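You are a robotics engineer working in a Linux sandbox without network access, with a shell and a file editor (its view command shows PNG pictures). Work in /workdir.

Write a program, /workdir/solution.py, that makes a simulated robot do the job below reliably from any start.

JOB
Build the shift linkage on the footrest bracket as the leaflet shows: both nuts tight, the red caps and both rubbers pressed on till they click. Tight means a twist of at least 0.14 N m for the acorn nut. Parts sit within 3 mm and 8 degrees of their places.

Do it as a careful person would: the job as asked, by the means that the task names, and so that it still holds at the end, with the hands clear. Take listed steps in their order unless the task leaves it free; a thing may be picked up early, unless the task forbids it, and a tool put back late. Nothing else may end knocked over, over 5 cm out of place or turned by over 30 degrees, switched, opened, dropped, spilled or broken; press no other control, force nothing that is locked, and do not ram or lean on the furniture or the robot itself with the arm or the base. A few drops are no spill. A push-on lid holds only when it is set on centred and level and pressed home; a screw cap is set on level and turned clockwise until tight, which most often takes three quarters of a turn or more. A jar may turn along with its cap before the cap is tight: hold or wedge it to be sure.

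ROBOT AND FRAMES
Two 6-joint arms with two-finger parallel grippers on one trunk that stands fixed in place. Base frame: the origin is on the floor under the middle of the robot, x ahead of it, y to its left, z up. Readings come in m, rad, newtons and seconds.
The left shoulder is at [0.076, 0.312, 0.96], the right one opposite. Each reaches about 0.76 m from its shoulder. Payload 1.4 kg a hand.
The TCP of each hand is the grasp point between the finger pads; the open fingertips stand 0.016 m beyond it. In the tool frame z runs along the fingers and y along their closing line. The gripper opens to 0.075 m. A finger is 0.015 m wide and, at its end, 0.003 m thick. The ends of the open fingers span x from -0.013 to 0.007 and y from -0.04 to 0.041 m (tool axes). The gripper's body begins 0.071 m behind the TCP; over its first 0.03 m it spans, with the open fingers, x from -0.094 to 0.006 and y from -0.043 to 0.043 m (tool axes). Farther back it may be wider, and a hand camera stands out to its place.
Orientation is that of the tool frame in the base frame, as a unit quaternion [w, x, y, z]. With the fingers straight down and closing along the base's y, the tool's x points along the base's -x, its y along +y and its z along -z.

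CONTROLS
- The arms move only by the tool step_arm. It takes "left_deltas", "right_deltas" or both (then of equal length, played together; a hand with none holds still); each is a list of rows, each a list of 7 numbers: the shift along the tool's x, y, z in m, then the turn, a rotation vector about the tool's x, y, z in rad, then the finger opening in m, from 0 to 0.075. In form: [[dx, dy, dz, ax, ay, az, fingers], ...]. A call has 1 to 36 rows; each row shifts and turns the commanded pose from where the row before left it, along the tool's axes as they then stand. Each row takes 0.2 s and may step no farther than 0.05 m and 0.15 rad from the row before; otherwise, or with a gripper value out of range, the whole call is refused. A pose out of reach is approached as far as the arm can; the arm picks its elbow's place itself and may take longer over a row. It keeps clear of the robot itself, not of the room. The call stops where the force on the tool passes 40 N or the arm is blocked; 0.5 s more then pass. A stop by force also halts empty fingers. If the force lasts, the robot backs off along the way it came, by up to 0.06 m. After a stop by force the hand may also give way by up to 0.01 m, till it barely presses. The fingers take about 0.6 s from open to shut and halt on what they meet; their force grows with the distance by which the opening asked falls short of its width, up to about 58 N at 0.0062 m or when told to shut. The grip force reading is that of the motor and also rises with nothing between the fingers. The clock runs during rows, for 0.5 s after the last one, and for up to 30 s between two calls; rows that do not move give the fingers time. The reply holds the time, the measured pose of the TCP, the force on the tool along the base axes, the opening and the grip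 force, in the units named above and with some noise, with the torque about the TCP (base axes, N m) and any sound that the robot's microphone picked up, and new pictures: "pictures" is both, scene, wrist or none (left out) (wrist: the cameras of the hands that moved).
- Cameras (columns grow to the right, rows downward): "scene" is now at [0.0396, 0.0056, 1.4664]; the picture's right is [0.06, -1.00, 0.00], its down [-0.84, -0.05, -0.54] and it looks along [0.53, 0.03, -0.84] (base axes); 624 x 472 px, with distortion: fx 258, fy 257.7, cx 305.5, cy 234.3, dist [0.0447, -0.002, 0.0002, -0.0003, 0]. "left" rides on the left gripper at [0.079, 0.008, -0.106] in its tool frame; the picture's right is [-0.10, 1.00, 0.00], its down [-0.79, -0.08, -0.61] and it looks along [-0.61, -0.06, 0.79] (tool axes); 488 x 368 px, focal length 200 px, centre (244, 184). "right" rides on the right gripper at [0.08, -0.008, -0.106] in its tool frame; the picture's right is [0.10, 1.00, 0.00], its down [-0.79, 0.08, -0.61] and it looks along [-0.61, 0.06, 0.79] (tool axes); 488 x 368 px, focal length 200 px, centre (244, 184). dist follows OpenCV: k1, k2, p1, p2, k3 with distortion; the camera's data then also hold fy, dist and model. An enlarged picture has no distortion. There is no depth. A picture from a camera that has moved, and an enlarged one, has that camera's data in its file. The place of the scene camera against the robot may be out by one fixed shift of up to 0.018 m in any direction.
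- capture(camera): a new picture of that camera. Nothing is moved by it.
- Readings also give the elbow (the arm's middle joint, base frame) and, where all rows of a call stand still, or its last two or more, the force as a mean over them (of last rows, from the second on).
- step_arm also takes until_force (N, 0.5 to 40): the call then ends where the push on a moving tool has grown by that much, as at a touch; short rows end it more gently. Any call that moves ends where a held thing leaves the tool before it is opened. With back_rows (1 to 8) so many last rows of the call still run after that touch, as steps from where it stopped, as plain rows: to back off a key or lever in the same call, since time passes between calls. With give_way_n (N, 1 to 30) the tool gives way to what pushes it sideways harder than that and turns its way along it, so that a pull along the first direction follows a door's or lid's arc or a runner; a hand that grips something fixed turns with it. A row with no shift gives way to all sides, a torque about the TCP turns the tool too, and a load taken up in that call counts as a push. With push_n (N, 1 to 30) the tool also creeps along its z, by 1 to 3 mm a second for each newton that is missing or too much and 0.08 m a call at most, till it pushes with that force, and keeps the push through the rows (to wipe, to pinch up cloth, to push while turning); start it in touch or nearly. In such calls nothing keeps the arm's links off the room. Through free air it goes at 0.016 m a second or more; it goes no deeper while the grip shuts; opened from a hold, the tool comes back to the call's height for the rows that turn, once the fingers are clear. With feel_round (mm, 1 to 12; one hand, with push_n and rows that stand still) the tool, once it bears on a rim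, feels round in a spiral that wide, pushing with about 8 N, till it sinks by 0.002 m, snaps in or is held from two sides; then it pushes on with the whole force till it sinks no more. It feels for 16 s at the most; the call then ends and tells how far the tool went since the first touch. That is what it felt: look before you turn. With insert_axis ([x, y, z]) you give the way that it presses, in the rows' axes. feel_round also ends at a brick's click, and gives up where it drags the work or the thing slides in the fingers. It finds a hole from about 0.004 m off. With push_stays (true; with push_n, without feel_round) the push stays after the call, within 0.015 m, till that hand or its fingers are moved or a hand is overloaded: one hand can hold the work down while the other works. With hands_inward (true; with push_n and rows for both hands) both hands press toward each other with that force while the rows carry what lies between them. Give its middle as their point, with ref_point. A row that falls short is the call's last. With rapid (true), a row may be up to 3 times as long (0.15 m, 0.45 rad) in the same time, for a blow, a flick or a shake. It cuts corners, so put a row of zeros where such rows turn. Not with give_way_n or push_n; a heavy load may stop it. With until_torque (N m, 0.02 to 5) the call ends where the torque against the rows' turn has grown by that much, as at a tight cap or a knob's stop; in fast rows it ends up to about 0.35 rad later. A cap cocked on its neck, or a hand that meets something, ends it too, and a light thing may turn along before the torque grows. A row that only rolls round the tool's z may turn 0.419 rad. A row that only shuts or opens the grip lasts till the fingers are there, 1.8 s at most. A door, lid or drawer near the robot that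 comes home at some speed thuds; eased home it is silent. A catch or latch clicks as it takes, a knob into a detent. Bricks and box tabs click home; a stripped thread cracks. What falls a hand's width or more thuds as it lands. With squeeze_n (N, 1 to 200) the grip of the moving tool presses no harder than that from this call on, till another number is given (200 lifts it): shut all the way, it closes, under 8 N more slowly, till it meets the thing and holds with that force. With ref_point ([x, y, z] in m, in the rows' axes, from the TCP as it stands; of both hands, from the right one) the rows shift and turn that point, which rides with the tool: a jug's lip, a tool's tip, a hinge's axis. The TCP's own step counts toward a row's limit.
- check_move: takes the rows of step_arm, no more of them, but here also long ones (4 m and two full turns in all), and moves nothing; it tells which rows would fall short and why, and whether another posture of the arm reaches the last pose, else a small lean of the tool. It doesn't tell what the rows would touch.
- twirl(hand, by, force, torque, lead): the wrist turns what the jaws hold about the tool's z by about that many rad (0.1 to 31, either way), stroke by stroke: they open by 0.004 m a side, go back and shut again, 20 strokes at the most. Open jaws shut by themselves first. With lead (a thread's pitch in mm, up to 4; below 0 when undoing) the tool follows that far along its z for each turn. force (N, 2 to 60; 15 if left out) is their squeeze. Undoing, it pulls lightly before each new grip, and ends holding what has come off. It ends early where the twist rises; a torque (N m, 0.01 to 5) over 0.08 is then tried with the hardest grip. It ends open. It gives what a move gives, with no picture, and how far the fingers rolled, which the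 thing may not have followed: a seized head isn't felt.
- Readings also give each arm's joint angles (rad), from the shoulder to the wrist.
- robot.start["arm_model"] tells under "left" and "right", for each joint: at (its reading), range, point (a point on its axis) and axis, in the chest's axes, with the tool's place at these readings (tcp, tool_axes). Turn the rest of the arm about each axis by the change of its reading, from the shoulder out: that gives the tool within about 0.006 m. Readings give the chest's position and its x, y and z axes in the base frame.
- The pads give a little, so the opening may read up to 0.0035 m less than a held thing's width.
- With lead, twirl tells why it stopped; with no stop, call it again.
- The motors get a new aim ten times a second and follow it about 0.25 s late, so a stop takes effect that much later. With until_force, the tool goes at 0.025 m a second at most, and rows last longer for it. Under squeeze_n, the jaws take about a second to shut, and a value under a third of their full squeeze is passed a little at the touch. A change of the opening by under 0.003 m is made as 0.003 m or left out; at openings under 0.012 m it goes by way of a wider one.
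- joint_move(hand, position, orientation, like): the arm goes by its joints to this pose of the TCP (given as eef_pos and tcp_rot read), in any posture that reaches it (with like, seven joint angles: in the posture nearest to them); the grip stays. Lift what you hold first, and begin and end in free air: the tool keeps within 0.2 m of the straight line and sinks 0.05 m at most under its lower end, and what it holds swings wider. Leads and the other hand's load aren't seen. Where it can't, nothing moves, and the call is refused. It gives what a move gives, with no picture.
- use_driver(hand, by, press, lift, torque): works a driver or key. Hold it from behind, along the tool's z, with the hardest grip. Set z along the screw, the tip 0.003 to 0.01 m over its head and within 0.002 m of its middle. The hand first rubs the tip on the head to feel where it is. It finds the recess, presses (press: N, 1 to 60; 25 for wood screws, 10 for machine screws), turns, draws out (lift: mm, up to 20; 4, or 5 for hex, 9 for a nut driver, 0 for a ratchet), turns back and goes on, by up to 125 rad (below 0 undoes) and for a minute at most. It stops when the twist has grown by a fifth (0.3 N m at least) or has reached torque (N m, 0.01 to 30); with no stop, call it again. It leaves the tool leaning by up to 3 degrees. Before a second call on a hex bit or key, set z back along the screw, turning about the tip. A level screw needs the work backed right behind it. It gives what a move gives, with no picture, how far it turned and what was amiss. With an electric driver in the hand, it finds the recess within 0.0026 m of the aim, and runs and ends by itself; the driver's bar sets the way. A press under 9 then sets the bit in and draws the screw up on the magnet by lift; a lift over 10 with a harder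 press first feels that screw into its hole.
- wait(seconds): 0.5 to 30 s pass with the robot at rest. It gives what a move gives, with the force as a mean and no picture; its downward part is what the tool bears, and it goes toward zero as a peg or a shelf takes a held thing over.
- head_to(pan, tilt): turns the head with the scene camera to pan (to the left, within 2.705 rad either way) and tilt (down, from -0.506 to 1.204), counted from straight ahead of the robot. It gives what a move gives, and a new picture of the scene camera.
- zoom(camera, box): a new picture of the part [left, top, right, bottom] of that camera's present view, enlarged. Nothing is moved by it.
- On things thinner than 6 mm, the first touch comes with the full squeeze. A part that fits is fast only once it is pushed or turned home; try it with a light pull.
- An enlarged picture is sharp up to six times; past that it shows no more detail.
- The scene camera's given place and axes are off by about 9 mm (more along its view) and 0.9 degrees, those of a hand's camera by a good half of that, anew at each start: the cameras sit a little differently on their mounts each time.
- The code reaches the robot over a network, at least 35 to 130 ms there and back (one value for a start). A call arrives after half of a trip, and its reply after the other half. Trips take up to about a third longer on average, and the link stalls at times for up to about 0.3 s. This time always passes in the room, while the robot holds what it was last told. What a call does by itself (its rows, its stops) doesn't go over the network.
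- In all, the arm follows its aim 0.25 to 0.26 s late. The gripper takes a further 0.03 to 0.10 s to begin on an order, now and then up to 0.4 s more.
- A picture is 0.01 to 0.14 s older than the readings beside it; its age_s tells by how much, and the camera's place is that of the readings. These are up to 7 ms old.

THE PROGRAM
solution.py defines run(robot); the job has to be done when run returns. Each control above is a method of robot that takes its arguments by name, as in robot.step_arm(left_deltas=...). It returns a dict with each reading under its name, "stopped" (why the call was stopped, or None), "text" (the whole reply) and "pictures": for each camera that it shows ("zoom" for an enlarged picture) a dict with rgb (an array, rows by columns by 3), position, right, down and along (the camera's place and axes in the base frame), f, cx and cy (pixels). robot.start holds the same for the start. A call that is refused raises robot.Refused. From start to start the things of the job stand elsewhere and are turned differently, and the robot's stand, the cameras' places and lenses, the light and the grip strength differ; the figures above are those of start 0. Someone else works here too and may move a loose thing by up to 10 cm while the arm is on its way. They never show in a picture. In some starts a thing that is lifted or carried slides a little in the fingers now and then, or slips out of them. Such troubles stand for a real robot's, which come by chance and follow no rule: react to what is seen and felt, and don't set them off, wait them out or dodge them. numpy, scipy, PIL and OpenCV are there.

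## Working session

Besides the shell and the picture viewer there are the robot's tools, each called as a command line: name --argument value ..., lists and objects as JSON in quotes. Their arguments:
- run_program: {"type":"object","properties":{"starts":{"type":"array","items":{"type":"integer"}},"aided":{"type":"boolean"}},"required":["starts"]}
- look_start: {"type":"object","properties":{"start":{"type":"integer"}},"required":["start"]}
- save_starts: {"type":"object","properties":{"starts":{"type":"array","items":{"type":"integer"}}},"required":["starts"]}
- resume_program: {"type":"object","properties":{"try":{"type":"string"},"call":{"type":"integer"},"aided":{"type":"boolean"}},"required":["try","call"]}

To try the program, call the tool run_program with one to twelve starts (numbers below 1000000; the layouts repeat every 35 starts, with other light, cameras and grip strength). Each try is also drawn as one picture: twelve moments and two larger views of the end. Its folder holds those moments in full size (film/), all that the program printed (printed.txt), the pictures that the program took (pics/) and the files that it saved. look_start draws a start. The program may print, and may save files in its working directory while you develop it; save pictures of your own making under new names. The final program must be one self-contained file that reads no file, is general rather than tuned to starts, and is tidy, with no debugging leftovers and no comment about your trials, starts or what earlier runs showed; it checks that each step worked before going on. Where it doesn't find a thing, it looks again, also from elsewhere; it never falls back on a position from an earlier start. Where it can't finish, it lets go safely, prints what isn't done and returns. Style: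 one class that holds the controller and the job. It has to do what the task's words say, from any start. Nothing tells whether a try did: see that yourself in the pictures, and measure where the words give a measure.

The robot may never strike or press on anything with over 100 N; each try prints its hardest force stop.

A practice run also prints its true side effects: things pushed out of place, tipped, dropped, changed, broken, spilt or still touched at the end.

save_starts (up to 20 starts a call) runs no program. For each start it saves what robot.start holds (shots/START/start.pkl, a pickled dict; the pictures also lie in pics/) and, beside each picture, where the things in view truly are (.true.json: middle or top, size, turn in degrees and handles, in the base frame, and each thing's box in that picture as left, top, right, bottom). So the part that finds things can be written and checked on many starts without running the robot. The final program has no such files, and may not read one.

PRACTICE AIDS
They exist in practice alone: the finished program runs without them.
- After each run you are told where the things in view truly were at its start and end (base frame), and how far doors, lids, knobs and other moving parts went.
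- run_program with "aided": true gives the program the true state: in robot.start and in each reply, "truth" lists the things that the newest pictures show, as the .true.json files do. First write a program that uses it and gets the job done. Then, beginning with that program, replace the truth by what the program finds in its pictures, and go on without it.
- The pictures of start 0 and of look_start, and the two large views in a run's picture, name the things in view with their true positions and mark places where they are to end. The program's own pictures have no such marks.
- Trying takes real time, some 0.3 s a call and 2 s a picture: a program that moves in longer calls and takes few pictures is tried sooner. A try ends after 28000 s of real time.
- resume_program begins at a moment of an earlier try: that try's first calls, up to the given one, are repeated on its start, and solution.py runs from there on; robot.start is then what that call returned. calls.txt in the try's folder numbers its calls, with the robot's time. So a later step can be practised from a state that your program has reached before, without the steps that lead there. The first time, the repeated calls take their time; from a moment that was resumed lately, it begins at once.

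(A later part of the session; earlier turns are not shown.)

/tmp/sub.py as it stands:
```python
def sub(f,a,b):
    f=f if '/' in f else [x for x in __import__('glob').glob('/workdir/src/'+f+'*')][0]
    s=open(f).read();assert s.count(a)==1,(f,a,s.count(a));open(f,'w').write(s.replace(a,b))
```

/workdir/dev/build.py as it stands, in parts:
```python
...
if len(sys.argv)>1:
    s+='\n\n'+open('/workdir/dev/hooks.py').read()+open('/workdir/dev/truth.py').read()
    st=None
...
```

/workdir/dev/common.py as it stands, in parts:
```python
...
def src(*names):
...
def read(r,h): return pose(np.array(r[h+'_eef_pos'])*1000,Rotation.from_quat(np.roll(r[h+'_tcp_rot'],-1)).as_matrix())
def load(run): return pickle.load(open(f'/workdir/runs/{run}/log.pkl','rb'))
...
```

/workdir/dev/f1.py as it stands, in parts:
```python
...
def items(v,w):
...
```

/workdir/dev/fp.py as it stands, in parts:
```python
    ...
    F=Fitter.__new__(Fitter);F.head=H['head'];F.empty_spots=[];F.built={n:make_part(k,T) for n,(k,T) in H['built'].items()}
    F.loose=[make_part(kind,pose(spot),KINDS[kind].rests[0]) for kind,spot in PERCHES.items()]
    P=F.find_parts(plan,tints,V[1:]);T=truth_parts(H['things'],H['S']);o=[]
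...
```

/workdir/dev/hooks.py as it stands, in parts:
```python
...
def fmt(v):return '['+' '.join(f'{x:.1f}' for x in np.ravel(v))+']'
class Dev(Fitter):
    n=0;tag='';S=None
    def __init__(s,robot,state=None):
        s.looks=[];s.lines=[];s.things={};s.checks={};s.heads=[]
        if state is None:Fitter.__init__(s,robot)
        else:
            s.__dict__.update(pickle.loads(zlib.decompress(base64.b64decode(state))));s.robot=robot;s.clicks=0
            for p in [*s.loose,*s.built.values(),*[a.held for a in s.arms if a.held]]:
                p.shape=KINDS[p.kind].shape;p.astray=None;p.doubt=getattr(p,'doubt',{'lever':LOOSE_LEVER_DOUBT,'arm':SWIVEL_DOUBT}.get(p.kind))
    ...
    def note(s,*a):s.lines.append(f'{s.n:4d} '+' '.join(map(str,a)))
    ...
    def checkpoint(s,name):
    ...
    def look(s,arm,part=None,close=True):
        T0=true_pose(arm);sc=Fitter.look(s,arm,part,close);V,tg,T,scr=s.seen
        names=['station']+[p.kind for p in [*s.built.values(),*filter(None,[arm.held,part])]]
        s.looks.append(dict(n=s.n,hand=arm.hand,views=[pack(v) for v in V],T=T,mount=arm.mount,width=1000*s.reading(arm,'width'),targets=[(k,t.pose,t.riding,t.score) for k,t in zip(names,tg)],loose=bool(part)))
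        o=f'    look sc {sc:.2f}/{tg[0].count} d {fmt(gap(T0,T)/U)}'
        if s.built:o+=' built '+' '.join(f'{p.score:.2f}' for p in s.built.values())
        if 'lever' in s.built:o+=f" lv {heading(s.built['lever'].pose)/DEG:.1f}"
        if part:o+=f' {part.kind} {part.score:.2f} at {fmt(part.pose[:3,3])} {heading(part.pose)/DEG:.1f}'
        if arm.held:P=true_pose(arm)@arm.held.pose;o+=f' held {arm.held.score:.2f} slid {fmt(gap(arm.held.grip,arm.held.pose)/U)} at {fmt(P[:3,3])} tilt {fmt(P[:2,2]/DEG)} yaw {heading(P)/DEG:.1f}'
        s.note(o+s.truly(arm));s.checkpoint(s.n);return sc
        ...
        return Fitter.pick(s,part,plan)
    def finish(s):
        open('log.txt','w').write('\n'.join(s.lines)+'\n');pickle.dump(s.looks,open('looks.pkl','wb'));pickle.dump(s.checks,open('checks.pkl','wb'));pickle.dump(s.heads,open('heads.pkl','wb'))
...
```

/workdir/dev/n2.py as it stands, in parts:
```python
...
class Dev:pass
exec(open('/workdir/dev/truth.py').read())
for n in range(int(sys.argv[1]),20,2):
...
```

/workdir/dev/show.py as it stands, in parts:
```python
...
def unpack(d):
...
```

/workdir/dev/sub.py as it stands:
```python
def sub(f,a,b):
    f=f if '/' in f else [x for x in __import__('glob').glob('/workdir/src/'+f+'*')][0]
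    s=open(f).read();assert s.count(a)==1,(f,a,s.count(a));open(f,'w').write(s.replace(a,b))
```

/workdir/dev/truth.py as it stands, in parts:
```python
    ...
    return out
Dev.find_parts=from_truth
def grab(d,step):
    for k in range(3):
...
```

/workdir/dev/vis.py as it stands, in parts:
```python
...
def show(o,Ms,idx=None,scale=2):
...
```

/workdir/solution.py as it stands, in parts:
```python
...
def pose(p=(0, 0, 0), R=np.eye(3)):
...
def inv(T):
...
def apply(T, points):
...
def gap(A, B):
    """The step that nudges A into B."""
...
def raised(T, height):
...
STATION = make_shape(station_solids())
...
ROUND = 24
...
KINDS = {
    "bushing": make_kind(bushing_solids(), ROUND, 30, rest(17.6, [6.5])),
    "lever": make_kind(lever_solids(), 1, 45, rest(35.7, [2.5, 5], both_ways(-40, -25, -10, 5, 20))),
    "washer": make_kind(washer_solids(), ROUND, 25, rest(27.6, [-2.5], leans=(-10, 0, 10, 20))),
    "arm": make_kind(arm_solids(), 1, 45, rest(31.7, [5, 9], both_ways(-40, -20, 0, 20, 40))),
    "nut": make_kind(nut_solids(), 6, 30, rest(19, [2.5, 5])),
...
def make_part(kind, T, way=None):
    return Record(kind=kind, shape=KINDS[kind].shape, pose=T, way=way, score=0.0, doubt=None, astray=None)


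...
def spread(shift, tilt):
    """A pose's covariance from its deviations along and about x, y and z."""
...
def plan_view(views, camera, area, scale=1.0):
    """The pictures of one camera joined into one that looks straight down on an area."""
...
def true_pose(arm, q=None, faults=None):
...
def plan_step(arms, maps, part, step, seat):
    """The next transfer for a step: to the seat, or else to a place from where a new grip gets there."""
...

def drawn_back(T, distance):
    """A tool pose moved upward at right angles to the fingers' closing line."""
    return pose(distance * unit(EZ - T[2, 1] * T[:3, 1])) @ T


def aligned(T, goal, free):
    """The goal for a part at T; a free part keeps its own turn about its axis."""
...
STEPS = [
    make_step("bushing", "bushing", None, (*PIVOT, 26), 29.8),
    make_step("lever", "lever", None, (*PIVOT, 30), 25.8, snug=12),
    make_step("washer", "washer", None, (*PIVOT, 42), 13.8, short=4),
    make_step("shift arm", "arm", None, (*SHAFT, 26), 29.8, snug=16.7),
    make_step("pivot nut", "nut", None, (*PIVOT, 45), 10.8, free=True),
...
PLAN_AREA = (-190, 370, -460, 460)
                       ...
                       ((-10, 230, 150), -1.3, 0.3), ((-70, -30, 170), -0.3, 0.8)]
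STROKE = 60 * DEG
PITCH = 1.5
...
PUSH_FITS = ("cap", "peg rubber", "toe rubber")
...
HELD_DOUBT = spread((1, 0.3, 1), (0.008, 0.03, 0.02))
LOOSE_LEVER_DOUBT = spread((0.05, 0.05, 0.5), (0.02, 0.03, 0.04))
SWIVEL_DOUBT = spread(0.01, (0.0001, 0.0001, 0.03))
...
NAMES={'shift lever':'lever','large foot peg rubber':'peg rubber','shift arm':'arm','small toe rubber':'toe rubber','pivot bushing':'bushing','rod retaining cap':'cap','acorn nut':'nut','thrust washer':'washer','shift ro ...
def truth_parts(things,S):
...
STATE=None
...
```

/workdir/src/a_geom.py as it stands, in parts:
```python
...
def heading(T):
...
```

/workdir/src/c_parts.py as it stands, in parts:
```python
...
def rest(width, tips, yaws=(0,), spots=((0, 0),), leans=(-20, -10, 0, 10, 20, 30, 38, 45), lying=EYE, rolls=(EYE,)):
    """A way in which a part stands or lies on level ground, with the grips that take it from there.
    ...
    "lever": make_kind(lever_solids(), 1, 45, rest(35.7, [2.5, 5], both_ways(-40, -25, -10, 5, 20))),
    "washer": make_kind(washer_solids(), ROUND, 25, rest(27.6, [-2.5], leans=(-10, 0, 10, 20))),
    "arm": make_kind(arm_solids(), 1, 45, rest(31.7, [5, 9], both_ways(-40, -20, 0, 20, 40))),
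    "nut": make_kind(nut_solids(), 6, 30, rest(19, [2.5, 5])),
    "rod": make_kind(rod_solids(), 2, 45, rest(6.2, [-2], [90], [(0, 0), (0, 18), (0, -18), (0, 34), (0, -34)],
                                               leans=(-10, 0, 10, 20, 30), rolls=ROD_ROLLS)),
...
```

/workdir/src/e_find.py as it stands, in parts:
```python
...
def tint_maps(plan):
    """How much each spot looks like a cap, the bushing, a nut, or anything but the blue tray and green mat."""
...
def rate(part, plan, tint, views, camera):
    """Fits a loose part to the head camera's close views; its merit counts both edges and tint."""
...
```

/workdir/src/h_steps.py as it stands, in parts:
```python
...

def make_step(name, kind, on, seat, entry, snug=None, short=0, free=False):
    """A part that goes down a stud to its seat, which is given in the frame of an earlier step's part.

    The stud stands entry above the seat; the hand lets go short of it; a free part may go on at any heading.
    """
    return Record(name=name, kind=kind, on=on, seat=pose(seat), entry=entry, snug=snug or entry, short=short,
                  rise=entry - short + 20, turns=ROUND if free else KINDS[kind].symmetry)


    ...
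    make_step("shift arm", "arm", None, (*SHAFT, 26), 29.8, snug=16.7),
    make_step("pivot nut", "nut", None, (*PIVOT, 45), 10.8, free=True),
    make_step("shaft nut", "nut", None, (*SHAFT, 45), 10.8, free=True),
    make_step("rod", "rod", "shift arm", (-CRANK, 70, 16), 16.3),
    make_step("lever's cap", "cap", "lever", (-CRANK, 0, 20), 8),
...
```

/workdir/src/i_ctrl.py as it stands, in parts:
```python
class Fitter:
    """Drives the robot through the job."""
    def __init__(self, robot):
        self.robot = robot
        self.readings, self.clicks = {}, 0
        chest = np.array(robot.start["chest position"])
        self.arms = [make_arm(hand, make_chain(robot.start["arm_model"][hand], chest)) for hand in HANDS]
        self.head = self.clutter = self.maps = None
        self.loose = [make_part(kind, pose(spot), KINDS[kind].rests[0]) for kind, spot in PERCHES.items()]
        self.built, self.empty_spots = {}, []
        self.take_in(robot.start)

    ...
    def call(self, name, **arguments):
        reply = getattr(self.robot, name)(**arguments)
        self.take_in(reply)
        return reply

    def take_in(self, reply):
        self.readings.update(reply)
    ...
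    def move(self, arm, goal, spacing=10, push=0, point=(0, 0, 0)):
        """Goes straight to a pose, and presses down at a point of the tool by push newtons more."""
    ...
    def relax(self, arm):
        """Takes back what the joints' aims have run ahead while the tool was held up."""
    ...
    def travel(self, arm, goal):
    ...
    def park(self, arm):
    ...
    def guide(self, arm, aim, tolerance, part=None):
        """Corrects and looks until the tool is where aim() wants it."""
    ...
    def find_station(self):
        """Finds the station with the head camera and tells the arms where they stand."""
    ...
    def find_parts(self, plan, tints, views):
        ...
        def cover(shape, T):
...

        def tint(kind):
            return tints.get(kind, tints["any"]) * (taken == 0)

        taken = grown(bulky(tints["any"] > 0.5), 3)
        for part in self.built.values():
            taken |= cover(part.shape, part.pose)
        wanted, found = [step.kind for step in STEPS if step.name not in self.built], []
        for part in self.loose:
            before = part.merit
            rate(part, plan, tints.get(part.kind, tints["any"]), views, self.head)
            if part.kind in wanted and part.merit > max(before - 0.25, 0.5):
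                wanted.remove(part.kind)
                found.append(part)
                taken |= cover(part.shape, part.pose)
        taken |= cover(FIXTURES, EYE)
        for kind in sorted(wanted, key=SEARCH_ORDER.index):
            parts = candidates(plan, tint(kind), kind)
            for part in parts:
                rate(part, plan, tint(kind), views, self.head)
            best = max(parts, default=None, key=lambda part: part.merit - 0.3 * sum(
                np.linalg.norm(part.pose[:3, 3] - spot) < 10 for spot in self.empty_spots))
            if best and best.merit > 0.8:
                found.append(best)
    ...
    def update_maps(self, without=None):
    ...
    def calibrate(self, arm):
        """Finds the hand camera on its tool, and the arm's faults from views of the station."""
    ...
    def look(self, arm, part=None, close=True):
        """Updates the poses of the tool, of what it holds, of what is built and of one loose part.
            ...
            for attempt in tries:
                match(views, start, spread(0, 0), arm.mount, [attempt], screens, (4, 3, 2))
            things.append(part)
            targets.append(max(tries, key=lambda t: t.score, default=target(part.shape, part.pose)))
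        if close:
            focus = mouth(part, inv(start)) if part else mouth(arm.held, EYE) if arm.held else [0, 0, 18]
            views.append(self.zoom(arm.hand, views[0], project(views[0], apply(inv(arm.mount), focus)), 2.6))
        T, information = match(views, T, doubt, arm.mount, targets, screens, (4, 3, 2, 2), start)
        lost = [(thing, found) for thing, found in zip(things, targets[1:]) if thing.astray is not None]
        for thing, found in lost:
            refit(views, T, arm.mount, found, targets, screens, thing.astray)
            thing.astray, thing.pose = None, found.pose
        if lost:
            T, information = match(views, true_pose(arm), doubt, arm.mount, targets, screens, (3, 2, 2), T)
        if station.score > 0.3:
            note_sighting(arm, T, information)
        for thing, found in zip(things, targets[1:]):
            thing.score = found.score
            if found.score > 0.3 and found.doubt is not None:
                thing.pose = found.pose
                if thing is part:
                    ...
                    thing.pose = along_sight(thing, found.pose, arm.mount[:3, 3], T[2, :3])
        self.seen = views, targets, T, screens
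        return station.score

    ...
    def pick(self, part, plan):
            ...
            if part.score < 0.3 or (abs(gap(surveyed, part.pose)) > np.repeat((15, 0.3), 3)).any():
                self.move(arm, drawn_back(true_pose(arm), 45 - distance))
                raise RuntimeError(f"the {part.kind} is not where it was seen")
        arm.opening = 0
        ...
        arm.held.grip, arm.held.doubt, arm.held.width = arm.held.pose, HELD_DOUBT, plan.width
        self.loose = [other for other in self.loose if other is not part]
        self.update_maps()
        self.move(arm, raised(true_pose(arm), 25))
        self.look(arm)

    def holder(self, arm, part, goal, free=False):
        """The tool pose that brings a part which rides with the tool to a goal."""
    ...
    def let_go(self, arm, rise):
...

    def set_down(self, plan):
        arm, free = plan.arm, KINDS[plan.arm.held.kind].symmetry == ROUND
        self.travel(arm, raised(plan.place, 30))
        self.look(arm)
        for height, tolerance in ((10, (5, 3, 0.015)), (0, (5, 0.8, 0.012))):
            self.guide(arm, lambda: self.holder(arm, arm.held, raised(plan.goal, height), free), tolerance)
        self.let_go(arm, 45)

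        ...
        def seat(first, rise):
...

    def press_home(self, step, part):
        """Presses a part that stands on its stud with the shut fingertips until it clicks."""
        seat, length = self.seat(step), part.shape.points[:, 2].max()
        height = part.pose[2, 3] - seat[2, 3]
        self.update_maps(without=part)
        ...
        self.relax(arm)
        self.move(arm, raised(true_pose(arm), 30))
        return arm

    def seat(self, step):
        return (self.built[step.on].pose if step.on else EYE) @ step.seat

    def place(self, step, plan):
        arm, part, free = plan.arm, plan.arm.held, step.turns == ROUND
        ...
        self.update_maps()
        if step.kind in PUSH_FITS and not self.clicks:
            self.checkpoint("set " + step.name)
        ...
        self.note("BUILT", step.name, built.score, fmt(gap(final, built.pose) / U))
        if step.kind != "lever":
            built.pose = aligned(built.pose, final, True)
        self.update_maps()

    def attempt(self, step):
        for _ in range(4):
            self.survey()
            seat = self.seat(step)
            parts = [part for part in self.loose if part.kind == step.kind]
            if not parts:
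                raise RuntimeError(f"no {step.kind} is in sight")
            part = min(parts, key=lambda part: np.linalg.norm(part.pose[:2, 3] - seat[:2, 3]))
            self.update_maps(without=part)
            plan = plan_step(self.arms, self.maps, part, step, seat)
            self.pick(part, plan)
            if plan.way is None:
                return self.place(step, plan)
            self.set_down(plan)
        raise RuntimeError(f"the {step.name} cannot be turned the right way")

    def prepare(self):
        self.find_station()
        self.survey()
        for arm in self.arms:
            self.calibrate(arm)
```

```bash
cd /workdir; export OMP_NUM_THREADS=1; python3 - <<'E'
exec(open('dev/sub.py').read())
sub('c_','''rest(6.2, [-2], [90], [(0, 0), (0, 18), (0, -18), (0, 34), (0, -34)],''','''rest(6.2, [-2, 0.5], [-90], [(0, 0), (0, 18), (0, -18), (0, 34), (0, -34)],''')
sub('c_','rest(27.6, [-2.5], leans','rest(27.6, [-2.5, 0.5], leans')
sub('h_','''def make_step(name, kind, on, seat, entry, snug=None, short=0, free=False):
    """A part that goes down a stud to its seat, which is given in the frame of an earlier step's part.

    The stud stands entry above the seat; the hand lets go short of it; a free part may go on at any heading.
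    """''','''def make_step(name, kind, on, seat, entry, snug=None, short=0, turns=None):
    """A part that goes down a stud to its seat, which is given in the frame of an earlier step's part.

    The stud stands entry above the seat and fits closely from snug down; the hand lets go short of the seat.
    The part may go on at so many turns of heading.
    """''')
sub('h_','turns=ROUND if free else KINDS[kind].symmetry','turns=turns or KINDS[kind].symmetry')
s=open('src/h_steps.py').read().replace('free=True','turns=ROUND').replace('16), 16.3)','16), 16.3, turns=1)');open('src/h_steps.py','w').write(s)
sub('dev/truth.py','''Dev.find_parts=from_truth
''','')
E
python3 dev/n2.py 0 > tmp/o0 & python3 dev/n2.py 1 > tmp/o1; wait; cat tmp/o0 tmp/o1
```

```text
0 [515.  80.] bus:l0.2/10 lev:l0.4/30 was:l0.0/0 arm:r0.7/20 nut:l0.1/10 nut:r0.5/20 rod:l1.1/0 cap:l1.0/45 cap:r0.0/0 peg:r2.0/80 toe:r0.0/0r0.6/70 13.8
2 [465. 130.] bus:l0.2/0 lev:l0.4/30 was:l0.0/0 arm:r0.1/20 nut:l0.1/-10 nut:r0.5/20 rod:l0.3/-10 cap:l0.7/30 cap:r0.5/0 peg:r0.6/70 toe:r1.8/70 1.5
4 [515.  80.] bus:l0.2/10 lev:l0.4/30 was:l0.0/0 arm:r0.0/10r0.1/20 nut:l0.4/10 nut:r0.5/20 rod:l1.1/0 cap:r0.9/38 cap:?? peg:r0.4/30r0.1/70 toe:r0.6/-10r0.6/70 21.1
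6 [515.  30.] bus:l0.2/-10 lev:l0.4/30 was:l0.1/0 arm:r0.1/20 nut:l0.4/10 nut:r1.1/10 rod:l2.0/20 cap:l1.1/45 cap:r0.0/0 peg:r2.9/70 toe:r0.6/38r0.5/70 13.5
8 [515.  80.] bus:l0.2/10 lev:l0.4/38 was:l0.0/0 arm:r0.0/0r0.1/20 nut:r1.8/38 nut:?? rod:l1.1/0 cap:l0.3/30 cap:r0.0/0 peg:r1.6/90 toe:r0.1/20r0.6/70 13.8
10 [465.  80.] bus:l0.2/0 lev:l0.4/30 was:l0.0/0 arm:r0.0/10 nut:l0.0/0 nut:r0.1/10 rod:l0.5/-10 cap:r0.2/20 cap:l0.2/20 peg:r1.9/80 toe:r0.0/10r0.4/70 15.4
12 [465. 130.] bus:l0.4/10 lev:l0.0/10l0.4/30 was:l0.0/0 arm:r0.2/20 nut:l0.0/0 nut:r0.5/20 rod:l0.3/-10 cap:l0.5/30 cap:r0.0/0 peg:r1.2/90 toe:r1.2/45r0.4/70 15.1
14 [465.  80.] bus:l0.2/10 lev:l1.2/38 was:l0.0/0 arm:r0.0/10 nut:l0.0/0 nut:r0.1/10 rod:l0.5/-10 cap:l0.5/30 cap:r0.0/0 peg:l3.0/-45 toe:r0.5/38 1.4
16 [465. 180.] bus:l0.2/0 lev:l0.2/-10 was:l0.0/0 arm:l0.0/0 nut:l0.0/0 nut:l0.7/20 rod:l0.1/-10 cap:l0.4/30 cap:?? peg:l0.1/-70 toe:r0.1/20r0.6/70 15.3
18 [465.  80.] bus:l1.4/-20 lev:l0.4/30 was:l0.0/0 arm:r0.0/10 nut:l0.0/0 nut:r0.1/10 rod:l0.5/-10 cap:l0.1/20 cap:r0.0/0 peg:r0.4/30r0.1/70 toe:r0.8/-10r0.4/70 20.8
1 [415.  80.] bus:l0.2/0 lev:l0.2/-10 was:l0.0/0 arm:r0.6/-10 nut:l0.1/-10 nut:r0.0/0 rod:l0.2/-10 cap:l0.0/0 cap:r0.0/0 peg:r1.1/90 toe:r1.5/-5r0.1/70 15.8
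3 [465.  80.] bus:l0.2/0 lev:l0.4/30 was:l0.0/0 arm:r0.6/38 nut:l0.0/0 nut:r0.5/0 rod:l0.5/-10 cap:l0.5/30 cap:r0.0/0 peg:r0.0/0r0.1/70 toe:r0.0/0r0.4/70 21.2
5 [415. 130.] bus:l0.2/0 lev:l0.1/-10 was:l0.0/0 arm:l0.2/0 nut:l0.0/0 nut:r0.3/0 rod:l0.1/-10 cap:l0.3/30 cap:r0.0/0 peg:r0.1/20r0.1/70 toe:l1.4/-45 8.4
7 [415.  80.] bus:l0.2/0 lev:l0.2/-10 was:l0.0/0 arm:r0.0/0 nut:l0.0/0 nut:r0.0/0 rod:l0.2/-10 cap:l0.0/0 cap:r0.0/0 peg:r1.2/80 toe:r0.1/70 1.7
9 [515.  30.] bus:l0.2/-10 lev:l0.4/30 was:l0.1/0 arm:r0.1/20 nut:l0.6/10 nut:r1.5/30 rod:l2.0/20 cap:l1.2/45 cap:r0.2/0 peg:r0.4/80 toe:r1.0/-10r0.5/70 12.9
11 [465. 180.] bus:l0.2/0 lev:l0.1/10l0.2/-10 was:l0.0/0 arm:r0.3/20 nut:l0.1/-10 nut:r1.1/30 rod:l0.1/-10 cap:l0.3/30 cap:r0.3/30 peg:r0.8/80 toe:l0.4/38r0.6/70 14.9
13 [415.  80.] bus:l0.2/10 lev:l0.2/-10 was:l0.0/0 arm:r0.0/0 nut:l0.0/0 nut:r0.0/0 rod:l0.2/-10 cap:r0.1/-10 cap:?? peg:r0.6/45 toe:r1.6/70 1.4
15 [465. -20.] bus:l0.2/0 lev:l0.0/10l0.4/30 was:l0.0/0 arm:r0.5/0 nut:l0.1/10 nut:r1.9/30 rod:l1.7/10 cap:l0.4/30 cap:r0.3/20 peg:r1.0/80 toe:r1.9/-45 2.1
17 [515.  30.] bus:l0.2/-10 lev:l0.1/20l0.4/30 was:l0.1/0 arm:r0.4/38 nut:l0.5/10 nut:r0.4/10 rod:l2.0/20 cap:r0.2/20 cap:?? peg:r0.6/80 toe:r1.9/40r0.5/70 14.4
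19 [465. -20.] bus:l0.2/0 lev:l0.0/0l0.4/30 was:l0.0/0 arm:r0.0/0 nut:l0.2/10 nut:r0.4/10 rod:l1.7/10 cap:l0.4/38 cap:r0.2/10 peg:r1.6/90 toe:r1.0/70 2.0
```

```bash
cd /workdir; export OMP_NUM_THREADS=1; python3 - <<'E'
exec(open('dev/sub.py').read())
sub('i_','''        reply = getattr(self.robot, name)(**arguments)
''','''        try:
            reply = getattr(self.robot, name)(**arguments)
        except self.robot.Refused as refusal:
            raise RuntimeError(f"the robot refused: {refusal}") from refusal
''')
sub('i_','''        self.loose = [make_part(kind, pose(spot), KINDS[kind].rests[0]) for kind, spot in PERCHES.items()]
        self.built, self.empty_spots = {}, []
''','''        self.loose, self.built, self.empty_spots = [], {}, []
''')
sub('i_','''        for part in self.loose:
            before = part.merit
            rate(part, plan, tints.get(part.kind, tints["any"]), views, self.head)
            if part.kind in wanted and part.merit > max(before - 0.25, 0.5):
                wanted.remove(part.kind)
                found.append(part)
                taken |= cover(part.shape, part.pose)
''','''        for part in self.loose + [make_part(kind, pose(spot), KINDS[kind].rests[0]) for kind, spot in PERCHES.items()]:
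            if part.kind in wanted:
                before = part.merit
                rate(part, plan, tints.get(part.kind, tints["any"]), views, self.head)
                if part.merit > max(before - 0.25, 0.7):
                    wanted.remove(part.kind)
                    found.append(part)
                    taken |= cover(part.shape, part.pose)
''')
sub('i_','''        self.seen = views, targets, T, screens
''','')
sub('i_','''        lost = [(thing, found) for''','''        if arm.held and targets[len(self.built) + 1].score < 0.8 * arm.held.score:
            arm.held.astray = SLIDE_DOUBT
        lost = [(thing, found) for''')
sub('h_','LOOSE_LEVER_DOUBT =','SLIDE_DOUBT = spread((3, 0.3, 3), (0.02, 0.1, 0.03))\nLOOSE_LEVER_DOUBT =')
sub('i_','''                self.move(arm, drawn_back(true_pose(arm), 45 - distance))
''','''                self.loose = [other for other in self.loose if other is not part]
                self.empty_spots.append(surveyed[:3, 3])
                self.move(arm, drawn_back(true_pose(arm), 45 - distance))
''')
s=open('src/i_ctrl.py').read()
i=s.index('        if step.kind in PUSH_FITS and not self.clicks:')
s=s[:i]+'''        if step.kind != "lever":
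            built.pose = aligned(built.pose, final, True)
        built.fast = step.kind not in PUSH_FITS or self.clicks > 0
        self.update_maps()

    def transfer(self, step):
        """Takes a loose part to its seat, or to a place from where a new grip gets it there."""
        self.survey()
        seat = self.seat(step)
        parts = [part for part in self.loose if part.kind == step.kind]
        if not parts:
            raise RuntimeError(f"no {step.kind} is in sight")
        part = min(parts, key=lambda part: np.linalg.norm(part.pose[:2, 3] - seat[:2, 3]))
        self.update_maps(without=part)
        plan = plan_step(self.arms, self.maps, part, step, seat)
        arm = plan.arm
        try:
            self.pick(part, plan)
            if plan.way is None:
                self.place(step, plan)
            else:
                self.set_down(arm, plan.goal)
        except RuntimeError:
            if arm.held:
                shun(part.way, inv(arm.held.grip))
                self.set_down(arm, plan.pick @ arm.held.grip)
            raise

    def carry_out(self, step):
        for _ in range(TRIES):
            try:
                if step.name not in self.built:
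                    self.transfer(step)
                elif not self.built[step.name].fast:
                    self.press_home(step)
                else:
                    return
            except RuntimeError as trouble:
                print(f"{step.name}: {trouble}")
                self.clear_hands()
        raise RuntimeError(f"the {step.name} is given up")

    def clear_hands(self):
        for arm in self.arms:
            self.relax(arm)
            if arm.held:
                self.let_go(arm, 40)
            self.park(arm)

    def prepare(self):
        self.find_station()
        self.survey()
        for arm in self.arms:
            self.calibrate(arm)

    def work(self):
        try:
            self.prepare()
            for step in STEPS:
                self.carry_out(step)
            self.clear_hands()
        except RuntimeError as trouble:
            print(trouble)
        missing = [step.name for step in STEPS if step.name not in self.built or not self.built[step.name].fast]
        print("Not done: " + ", ".join(missing) if missing else "The shift linkage is built.")


def run(robot):
    Fitter(robot).work()
'''
open('src/i_ctrl.py','w').write(s)
sub('i_','''    def set_down(self, plan):
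        arm, free = plan.arm, KINDS[plan.arm.held.kind].symmetry == ROUND
        self.travel(arm, raised(plan.place, 30))
        self.look(arm)
        for height, tolerance in ((10, (5, 3, 0.015)), (0, (5, 0.8, 0.012))):
            self.guide(arm, lambda: self.holder(arm, arm.held, raised(plan.goal, height), free), tolerance)
''','''    def set_down(self, arm, goal):
        free = KINDS[arm.held.kind].symmetry == ROUND
        self.travel(arm, raised(goal, 30) @ inv(arm.held.grip))
        self.look(arm)
        for height, tolerance in ((10, (3, 3, 0.015)), (0, (3, 0.8, 0.012))):
            self.guide(arm, lambda: self.holder(arm, arm.held, raised(goal, height), free), tolerance)
''')
sub('i_','''    def press_home(self, step, part):
        """Presses a part that stands on its stud with the shut fingertips until it clicks."""
        seat, length = self.seat(step), part.shape.points[:, 2].max()
''','''    def press_home(self, step):
        """Presses a part that stands on its stud with the shut fingertips until it clicks."""
        part = self.built[step.name]
        seat, length = self.seat(step), part.shape.points[:, 2].max()
''')
sub('i_','''        self.move(arm, raised(true_pose(arm), 30))
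        return arm
''','''        self.move(arm, raised(true_pose(arm), 30))
        if not self.clicks:
            raise RuntimeError("it has not clicked")
        part.pose, part.fast = aligned(part.pose, self.seat(step), True), True
        self.look(arm)
        self.update_maps()
''')
sub('g_','def drawn_back(','''def shun(way, grip):
    """Makes a grip that has failed, and those like it, a later choice."""
    way.costs = way.costs + (np.linalg.norm(gap(way.grips, grip)[:, 3:], axis=1) < 0.2)


def drawn_back(''')
sub('h_','STROKE =','TRIES = 10\nSTROKE =')
sub('c_','doubt=None, astray=None)','doubt=None, astray=None,\n                  fast=False)')
sub('dev/hooks.py',"V,tg,T,scr=s.seen","V,tg,T,scr=LAST")
sub('dev/hooks.py',"class Dev(Fitter):",'''LAST=[];_match=match
def match(views,carrier,doubt,mount,targets,screens=(),*a,**k):
    r=_match(views,carrier,doubt,mount,targets,screens,*a,**k)
    if targets[0].shape is STATION:LAST[:]=views,targets,r[0],screens
    return r
class Dev(Fitter):''')
sub('dev/hooks.py',"    def finish(s):",'''    def place(s,step,plan):
        s.note('PLACE',step.name);Fitter.place(s,step,plan);b=s.built[step.name];s.note('BUILT',step.name,f'{b.score:.2f}',fmt(gap(s.seat(step),b.pose)/U),b.fast)
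    def press_home(s,step):s.checkpoint('press '+step.name);Fitter.press_home(s,step)
    def carry_out(s,step):
        if step.name in s.built and s.built[step.name].fast:return
        s.checkpoint(step.name);s.note('STEP',step.name);Fitter.carry_out(s,step);s.finish()
    def prepare(s):
        if s.head is None:Fitter.prepare(s)
    def survey(s):
        s.checkpoint(f'survey{s.n}');Fitter.survey(s);o=[]
        T=truth_parts(list(s.things.values()),s.S) if s.things else []
        for p in s.loose:
            m=p.shape.points.mean(0);e=min([np.linalg.norm(apply(t.pose,m)-apply(p.pose,m)) for t in T if t.kind==p.kind],default=0)
            o.append(f'{p.kind[:3]} {p.merit:.2f}'+(f'({e:.0f}mm)' if e>3 else ''))
        s.note('SURVEY',*o)
        if s.things:s.note('TRUTH',*[f"{NAMES[t['name']][:3]}{fmt(np.array(t['centre'])*1000-s.S)}t{t['tilt']:.0f}" for t in s.things.values() if t['name'] in NAMES and (abs(t['centre'][0]*1000-s.S[0])<75 and abs(t['centre'][1]*1000-s.S[1])<140 or t['tilt']>3 and 'rubber' not in t['name'])])
    def finish(s):''')
open('dev/r1.py','w').write('''_print=print
def run(robot):
    global print
    d=Dev(robot,STATE);t0=time.time()
    def print(*a):d.note('SAID',*a);_print(d.n,*a)
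    try:d.work()
    except Exception:print(traceback.format_exc()[-600:])
    finally:d.checkpoint('end');d.finish();_print(f'{time.time()-t0:.0f}s real')
''')
sub('dev/fp.py',"F.loose=[make_part(kind,pose(spot),KINDS[kind].rests[0]) for kind,spot in PERCHES.items()]","F.loose=[]")
E
cat > dev/h9.py <<'E'
exec(open('/workdir/dev/show.py').read().split("if __name__")[0]);src('e_find','f_arm','g_plan','h_steps','i_ctrl')
H=pickle.load(open('/workdir/tmp/H.pkl','rb'))[-1];V=[unpack(v) for v in H['views']];plan=plan_view(V,H['head'],PLAN_AREA);tints=tint_maps(plan)
for kind,spot in PERCHES.items():
    p=make_part(kind,pose(spot),KINDS[kind].rests[0]);rate(p,plan,tints['any'],V[1:],H['head']);print(kind,p.merit,p.pose[:3,3])
E
python3 dev/h9.py; python3 dev/build.py r1; python3 -m pyflakes solution.py 2>&1 | head; rm -rf runs/*/pics; du -sh runs
```

```text
rod 0.63424164 [124.65 -17.71  16.01]
washer 0.5537181 [-76.95 256.9   14.  ]
python3.13: No module named pyflakes
1.2G	runs
```

run_program --starts '[0,2,3,5]' --aided true

```text
start 0: the program ran to its end; ended at 1932 s after 2028 calls; force stops 0; side effects: none; picture: runs/041_start0/film.png
truly, at the start (base frame, m): pivot bushing middle [0.426, 0.427, 0.748], turned 52.0 degrees; shift lever middle [0.562, 0.321, 0.768], turned -105.0 degrees; thrust washer middle [0.44, 0.335, 0.759], turned -90.0 degrees; shift arm middle [0.533, -0.126, 0.76], turned 9.0 degrees; shift rod middle [0.635, 0.07, 0.764], turned -90.0 degrees; acorn nut middle [0.5, 0.27, 0.753], turned -90.0 degrees; acorn nut middle [0.492, -0.315, 0.749], turned 164.0 degrees; rod retaining cap middle [0.678, 0.247, 0.751], turned 144.0 degrees; rod retaining cap middle [0.502, -0.274, 0.747], turned 4.0 degrees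; small toe rubber middle [0.476, -0.116, 0.754], turned -101.0 degrees; large foot peg rubber middle [0.657, -0.168, 0.76], turned -170.0 degrees; lock spring middle [0.487, -0.46, 0.756], turned -90.0 degrees; washer rest middle [0.44, 0.335, 0.751], turned -90.0 degrees; adjuster nut middle [0.486, -0.38, 0.752], turned -90.0 degrees; release parts board middle [0.523, -0.45, 0.75], turned -90.0 degrees; outer release ramp middle [0.543, -0.505, 0.752], turned -90.0 degrees
truly, at the end (base frame, m): shift lever middle [0.525, 0.109, 0.798], turned -91.0 degrees; thrust washer middle [0.511, 0.12, 0.787], turned 42.0 degrees; shift arm middle [0.492, -0.02, 0.786], turned -90.0 degrees; shift rod middle [0.465, 0.05, 0.79], turned -90.0 degrees; acorn nut middle [0.51, 0.12, 0.798], turned 146.0 degrees; acorn nut middle [0.51, -0.02, 0.798], turned -45.0 degrees; rod retaining cap middle [0.465, 0.12, 0.802], turned 144.0 degrees; rod retaining cap middle [0.466, -0.02, 0.801], turned 64.0 degrees; small toe rubber middle [0.585, 0.089, 0.806], turned 177.0 degrees; large foot peg rubber middle [0.535, 0.18, 0.814], turned 134.0 degrees; lock spring middle [0.487, -0.46, 0.756], turned -90.0 degrees; washer rest middle [0.44, 0.335, 0.751], turned -90.0 degrees; adjuster nut middle [0.486, -0.38, 0.752], turned -90.0 degrees; release parts board middle [0.523, -0.45, 0.75], turned -90.0 degrees; outer release ramp middle [0.543, -0.505, 0.752], turned -90.0 degrees; inner release ramp middle [0.547, -0.406, 0.752], turned 65.0 degrees
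522 pivot nut: the nut is not where it was seen
1922 toe rubber: the toe rubber does not go on
2028 The shift linkage is built.
3529s real

start 2: the program ran to its end; ended at 1508 s after 1469 calls; force stops 0; side effects: none; picture: runs/041_start2/film.png
truly, at the start (base frame, m): pivot bushing middle [0.41, 0.48, 0.748], turned 34.0 degrees; shift lever middle [0.512, 0.371, 0.768], turned -105.0 degrees; thrust washer middle [0.39, 0.385, 0.759], turned -90.0 degrees; shift arm middle [0.46, -0.073, 0.76], turned -131.0 degrees; shift rod middle [0.585, 0.12, 0.764], turned -90.0 degrees; acorn nut middle [0.453, 0.299, 0.753], turned 12.0 degrees; acorn nut middle [0.562, -0.264, 0.749], turned 126.0 degrees; rod retaining cap middle [0.628, 0.307, 0.751], turned -15.0 degrees; rod retaining cap middle [0.561, -0.186, 0.751], turned -73.0 degrees; small toe rubber middle [0.53, -0.089, 0.754], turned 40.0 degrees; large foot peg rubber middle [0.613, -0.129, 0.76], turned -2.0 degrees; lock spring middle [0.437, -0.41, 0.756], turned -90.0 degrees; adjuster nut middle [0.436, -0.33, 0.752], turned -90.0 degrees; release parts board middle [0.473, -0.4, 0.75], turned -90.0 degrees; outer release ramp middle [0.493, -0.455, 0.752], turned -90.0 degrees; inner release ramp middle [0.497, -0.356, 0.752], turned 65.0 degrees
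truly, at the end (base frame, m): shift lever middle [0.474, 0.159, 0.798], turned -95.0 degrees; thrust washer middle [0.46, 0.17, 0.787], turned 15.0 degrees; shift arm middle [0.441, 0.031, 0.786], turned -91.0 degrees; shift rod middle [0.585, 0.12, 0.764], turned -90.0 degrees; acorn nut middle [0.46, 0.17, 0.798], turned -116.0 degrees; acorn nut middle [0.46, 0.03, 0.798], turned 67.0 degrees; rod retaining cap middle [0.628, 0.307, 0.751], turned -16.0 degrees; rod retaining cap middle [0.561, -0.186, 0.751], turned -73.0 degrees; small toe rubber middle [0.53, -0.089, 0.754], turned 40.0 degrees; large foot peg rubber middle [0.613, -0.129, 0.76], turned -2.0 degrees; washer rest middle [0.39, 0.385, 0.751], turned -90.0 degrees; lock spring middle [0.437, -0.41, 0.756], turned -90.0 degrees; adjuster nut middle [0.436, -0.33, 0.752], turned -90.0 degrees; outer release ramp middle [0.493, -0.455, 0.752], turned -90.0 degrees; release parts board middle [0.473, -0.4, 0.75], turned -90.0 degrees; inner release ramp middle [0.497, -0.356, 0.752], turned 65.0 degrees
75 bushing: the fingers did not shut on the bushing
107 bushing: the fingers did not shut on the bushing
1042 shaft nut: the right arm cannot reach that far
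1085 shaft nut: it has not clicked
1133 shaft nut: it has not clicked
1175 shaft nut: it has not clicked
1225 shaft nut: it has not clicked
1279 shaft nut: it has not clicked
1326 shaft nut: it has not clicked
1372 shaft nut: it has not clicked
1420 shaft nut: it has not clicked
1466 shaft nut: it has not clicked
1469 the shaft nut is given up
1469 Not done: shaft nut, rod, lever's cap, shift arm's cap, peg rubber, toe rubber
2588s real

start 3: the program ran to its end; ended at 1619 s after 1586 calls; force stops 0; side effects: none; picture: runs/041_start3/film.png
truly, at the start (base frame, m): pivot bushing middle [0.38, 0.39, 0.752], turned -152.0 degrees; shift lever middle [0.533, 0.316, 0.768], turned -176.0 degrees; thrust washer middle [0.39, 0.335, 0.759], turned -90.0 degrees; shift arm middle [0.599, -0.133, 0.76], turned 180.0 degrees; shift rod middle [0.585, 0.07, 0.764], turned -90.0 degrees; acorn nut middle [0.434, 0.247, 0.753], turned -19.0 degrees; acorn nut middle [0.576, -0.227, 0.753], turned 144.0 degrees; rod retaining cap middle [0.627, 0.343, 0.751], turned -151.0 degrees; rod retaining cap middle [0.519, -0.185, 0.751], turned 166.0 degrees; small toe rubber middle [0.49, -0.09, 0.754], turned -126.0 degrees; large foot peg rubber middle [0.396, -0.315, 0.756], turned -83.0 degrees; footrest bracket middle [0.465, 0.08, 0.797], turned -90.0 degrees; blue job tray middle [0.49, 0.08, 0.746], turned -90.0 degrees; washer rest middle [0.39, 0.335, 0.751], turned -90.0 degrees; adjuster nut middle [0.436, -0.38, 0.752], turned -90.0 degrees; rod rest middle [0.585, 0.07, 0.752], turned -90.0 degrees
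truly, at the end (base frame, m): shift lever middle [0.475, 0.109, 0.798], turned -91.0 degrees; thrust washer middle [0.46, 0.12, 0.787], turned -23.0 degrees; shift arm middle [0.441, -0.02, 0.786], turned -90.0 degrees; shift rod middle [0.415, 0.05, 0.79], turned -90.0 degrees; acorn nut middle [0.46, 0.12, 0.798], turned -162.0 degrees; acorn nut middle [0.46, -0.02, 0.798], turned 172.0 degrees; rod retaining cap middle [0.415, 0.12, 0.802], turned -153.0 degrees; rod retaining cap middle [0.415, -0.02, 0.801], turned 93.0 degrees; small toe rubber middle [0.535, 0.088, 0.806], turned -165.0 degrees; large foot peg rubber middle [0.485, 0.18, 0.814], turned 69.0 degrees; lock spring middle [0.437, -0.46, 0.756], turned -90.0 degrees; washer rest middle [0.39, 0.335, 0.751], turned -90.0 degrees; adjuster nut middle [0.436, -0.38, 0.752], turned -90.0 degrees; release parts board middle [0.473, -0.45, 0.75], turned -90.0 degrees; outer release ramp middle [0.493, -0.505, 0.752], turned -90.0 degrees; inner release ramp middle [0.497, -0.406, 0.752], turned 65.0 degrees
331 shift arm: the arm is not where it was seen
1586 The shift linkage is built.
2919s real

start 5: the program ran to its end; ended at 461 s after 619 calls; force stops 0; side effects: none; picture: runs/041_start5/film.png
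truly, at the start (base frame, m): pivot bushing middle [0.409, 0.476, 0.748], turned 2.0 degrees; shift lever middle [0.462, 0.371, 0.768], turned -105.0 degrees; thrust washer middle [0.34, 0.385, 0.759], turned -90.0 degrees; shift arm middle [0.333, -0.084, 0.76], turned 102.0 degrees; shift rod middle [0.535, 0.12, 0.764], turned -90.0 degrees; acorn nut middle [0.4, 0.32, 0.753], turned -90.0 degrees; acorn nut middle [0.55, -0.111, 0.753], turned -20.0 degrees; rod retaining cap middle [0.571, 0.356, 0.751], turned 1.0 degrees; rod retaining cap middle [0.322, -0.17, 0.751], turned -105.0 degrees; small toe rubber middle [0.47, -0.054, 0.754], turned -82.0 degrees; large foot peg rubber middle [0.557, -0.242, 0.756], turned 90.0 degrees; washer rest middle [0.34, 0.385, 0.751], turned -90.0 degrees; footrest bracket middle [0.415, 0.13, 0.797], turned -90.0 degrees; adjuster nut middle [0.386, -0.33, 0.752], turned -90.0 degrees; blue job tray middle [0.44, 0.13, 0.746], turned -90.0 degrees; inner release ramp middle [0.447, -0.356, 0.752], turned 65.0 degrees
truly, at the end (base frame, m): pivot bushing middle [0.41, 0.17, 0.779], turned -162.0 degrees; shift lever middle [0.427, 0.159, 0.797], turned -88.0 degrees; thrust washer middle [0.34, 0.385, 0.759], turned -90.0 degrees; shift arm middle [0.333, -0.084, 0.76], turned 102.0 degrees; shift rod middle [0.535, 0.12, 0.764], turned -90.0 degrees; acorn nut middle [0.4, 0.32, 0.753], turned -90.0 degrees; acorn nut middle [0.55, -0.111, 0.753], turned -20.0 degrees; rod retaining cap middle [0.571, 0.356, 0.751], turned 1.0 degrees; rod retaining cap middle [0.322, -0.17, 0.751], turned -105.0 degrees; small toe rubber middle [0.47, -0.054, 0.754], turned -82.0 degrees; large foot peg rubber middle [0.557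, -0.242, 0.756], turned 90.0 degrees; washer rest middle [0.34, 0.385, 0.751], turned -90.0 degrees; lock spring middle [0.387, -0.41, 0.756], turned -90.0 degrees; outer release ramp middle [0.443, -0.455, 0.752], turned -90.0 degrees; release parts board middle [0.423, -0.4, 0.75], turned -90.0 degrees; adjuster nut middle [0.386, -0.33, 0.752], turned -90.0 degrees
75 bushing: the fingers did not shut on the bushing
104 bushing: the fingers did not shut on the bushing
132 bushing: the fingers did not shut on the bushing
168 bushing: the fingers did not shut on the bushing
195 bushing: the fingers did not shut on the bushing
527 washer: no grip brings the washer to its place
537 washer: no grip brings the washer to its place
547 washer: no grip brings the washer to its place
557 washer: no grip brings the washer to its place
567 washer: no grip brings the washer to its place
577 washer: no grip brings the washer to its place
587 washer: no grip brings the washer to its place
597 washer: no grip brings the washer to its place
607 washer: no grip brings the washer to its place
617 washer: no grip brings the washer to its place
619 the washer is given up
619 Not done: washer, shift arm, pivot nut, shaft nut, rod, lever's cap, shift arm's cap, peg rubber, toe rubber
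730s real
```

```bash
cd /workdir; ls runs/041*; du -sh runs/* | sort -h | tail -8; for s in 0 2 3 5; do echo == $s; grep -E "STEP|BUILT|SAID" runs/041_start$s/log.txt | cut -c1-110 | head -45; done
```

```text
runs/041_start0:
calls.txt
checks.pkl
film
film.png
heads.pkl
log.txt
looks.pkl
pics
printed.txt
solution.py

runs/041_start2:
calls.txt
checks.pkl
film
film.png
heads.pkl
log.txt
looks.pkl
pics
printed.txt
solution.py

runs/041_start3:
calls.txt
checks.pkl
film
film.png
heads.pkl
log.txt
looks.pkl
pics
printed.txt
solution.py

runs/041_start5:
calls.txt
checks.pkl
film
film.png
heads.pkl
log.txt
looks.pkl
pics
printed.txt
solution.py
47M	runs/038_start1
52M	runs/004_start0
55M	runs/008_start0
68M	runs/005_start0
186M	runs/041_start5
268M	runs/041_start2
313M	runs/041_start3
389M	runs/041_start0
== 0
  45 STEP bushing
 108 BUILT bushing 0.81 [0.0 0.0 0.0 -0.0 -0.0 -165.0] True
 108 STEP lever
 325 BUILT lever 0.74 [-0.5 0.4 1.0 2.3 3.1 -3.7] True
 325 STEP washer
 388 BUILT washer 0.83 [0.0 0.0 0.0 0.0 -0.0 -119.1] True
 388 STEP shift arm
 468 BUILT shift arm 0.62 [0.0 0.0 0.0 0.0 0.0 -0.2] True
 468 STEP pivot nut
 522 SAID pivot nut: the nut is not where it was seen
 725 BUILT pivot nut 0.84 [0.0 0.0 0.0 0.0 0.0 -124.7] True
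 725 STEP shaft nut
1006 BUILT shaft nut 0.61 [0.0 0.0 0.0 -0.0 0.0 162.9] True
1006 STEP rod
1091 BUILT rod 0.66 [-0.2 0.0 0.0 -0.0 0.0 1.0] True
1091 STEP lever's cap
1176 BUILT lever's cap 0.85 [-0.0 -0.2 -0.0 0.0 0.0 0.7] True
1176 STEP shift arm's cap
1268 BUILT shift arm's cap 0.89 [-0.0 -0.2 -0.0 -0.0 0.0 60.4] False
1297 STEP peg rubber
1443 BUILT peg rubber 0.23 [0.0 0.0 0.0 -0.0 0.0 46.7] False
1479 STEP toe rubber
1922 SAID toe rubber: the toe rubber does not go on
1990 BUILT toe rubber 0.49 [-0.1 -0.2 -0.0 0.1 -0.0 91.8] False
2028 SAID The shift linkage is built.
== 2
  45 STEP bushing
  75 SAID bushing: the fingers did not shut on the bushing
 107 SAID bushing: the fingers did not shut on the bushing
 180 BUILT bushing 0.79 [0.0 0.0 0.0 -0.0 -0.0 -179.7] True
 180 STEP lever
 365 BUILT lever 0.67 [-0.5 0.3 1.2 2.1 2.5 -2.4] True
 365 STEP washer
 428 BUILT washer 0.59 [0.0 0.0 0.0 -0.0 0.0 -119.1] True
 428 STEP shift arm
 524 BUILT shift arm 0.55 [0.0 0.0 0.0 -0.0 -0.0 -0.1] True
 524 STEP pivot nut
 759 BUILT pivot nut 0.76 [0.0 0.0 0.0 0.0 0.0 -86.7] True
 759 STEP shaft nut
1042 SAID shaft nut: the right arm cannot reach that far
1085 SAID shaft nut: it has not clicked
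1133 SAID shaft nut: it has not clicked
1175 SAID shaft nut: it has not clicked
1225 SAID shaft nut: it has not clicked
1279 SAID shaft nut: it has not clicked
1326 SAID shaft nut: it has not clicked
1372 SAID shaft nut: it has not clicked
1420 SAID shaft nut: it has not clicked
1466 SAID shaft nut: it has not clicked
1469 SAID the shaft nut is given up
1469 SAID Not done: shaft nut, rod, lever's cap, shift arm's cap, peg rubber, toe rubber
== 3
  47 STEP bushing
 107 BUILT bushing 0.81 [0.0 0.0 0.0 -0.0 0.0 179.4] True
 107 STEP lever
 248 BUILT lever 0.67 [-0.4 0.2 1.6 3.9 1.5 3.0] True
 248 STEP washer
 315 BUILT washer 0.74 [0.0 0.0 0.0 -0.0 0.0 -120.8] True
 315 STEP shift arm
 331 SAID shift arm: the arm is not where it was seen
 427 BUILT shift arm 0.60 [0.0 0.0 0.0 -0.0 0.0 1.0] True
 427 STEP pivot nut
 627 BUILT pivot nut 0.85 [0.0 0.0 0.0 -0.0 -0.0 -132.6] True
 627 STEP shaft nut
 840 BUILT shaft nut 0.61 [0.0 0.0 0.0 -0.0 -0.0 82.0] True
 840 STEP rod
 997 BUILT rod 0.65 [1.2 0.0 -0.0 0.0 -0.0 -0.8] True
 997 STEP lever's cap
1110 BUILT lever's cap 0.91 [0.0 0.2 -0.0 -0.0 0.0 -0.2] False
1144 STEP shift arm's cap
1214 BUILT shift arm's cap 0.98 [-0.0 -0.1 0.0 -0.0 -0.0 -73.4] False
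1241 STEP peg rubber
1405 BUILT peg rubber 0.39 [0.0 0.0 0.0 -0.0 -0.0 16.7] False
1433 STEP toe rubber
1550 BUILT toe rubber 0.51 [-0.1 -0.3 0.0 -0.0 -0.0 104.1] False
1586 SAID The shift linkage is built.
== 5
  45 STEP bushing
  75 SAID bushing: the fingers did not shut on the bushing
 104 SAID bushing: the fingers did not shut on the bushing
 132 SAID bushing: the fingers did not shut on the bushing
 168 SAID bushing: the fingers did not shut on the bushing
 195 SAID bushing: the fingers did not shut on the bushing
 273 BUILT bushing 0.72 [0.0 0.0 0.0 0.0 0.0 -179.9] True
 273 STEP lever
 518 BUILT lever 0.69 [-0.4 0.5 4.4 1.6 2.8 2.1] True
 518 STEP washer
 527 SAID washer: no grip brings the washer to its place
 537 SAID washer: no grip brings the washer to its place
 547 SAID washer: no grip brings the washer to its place
 557 SAID washer: no grip brings the washer to its place
 567 SAID washer: no grip brings the washer to its place
 577 SAID washer: no grip brings the washer to its place
 587 SAID washer: no grip brings the washer to its place
 597 SAID washer: no grip brings the washer to its place
 607 SAID washer: no grip brings the washer to its place
 617 SAID washer: no grip brings the washer to its place
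 619 SAID the washer is given up
 619 SAID Not done: washer, shift arm, pivot nut, shaft nut, rod, lever's cap, shift arm's cap, peg rubber, to
```

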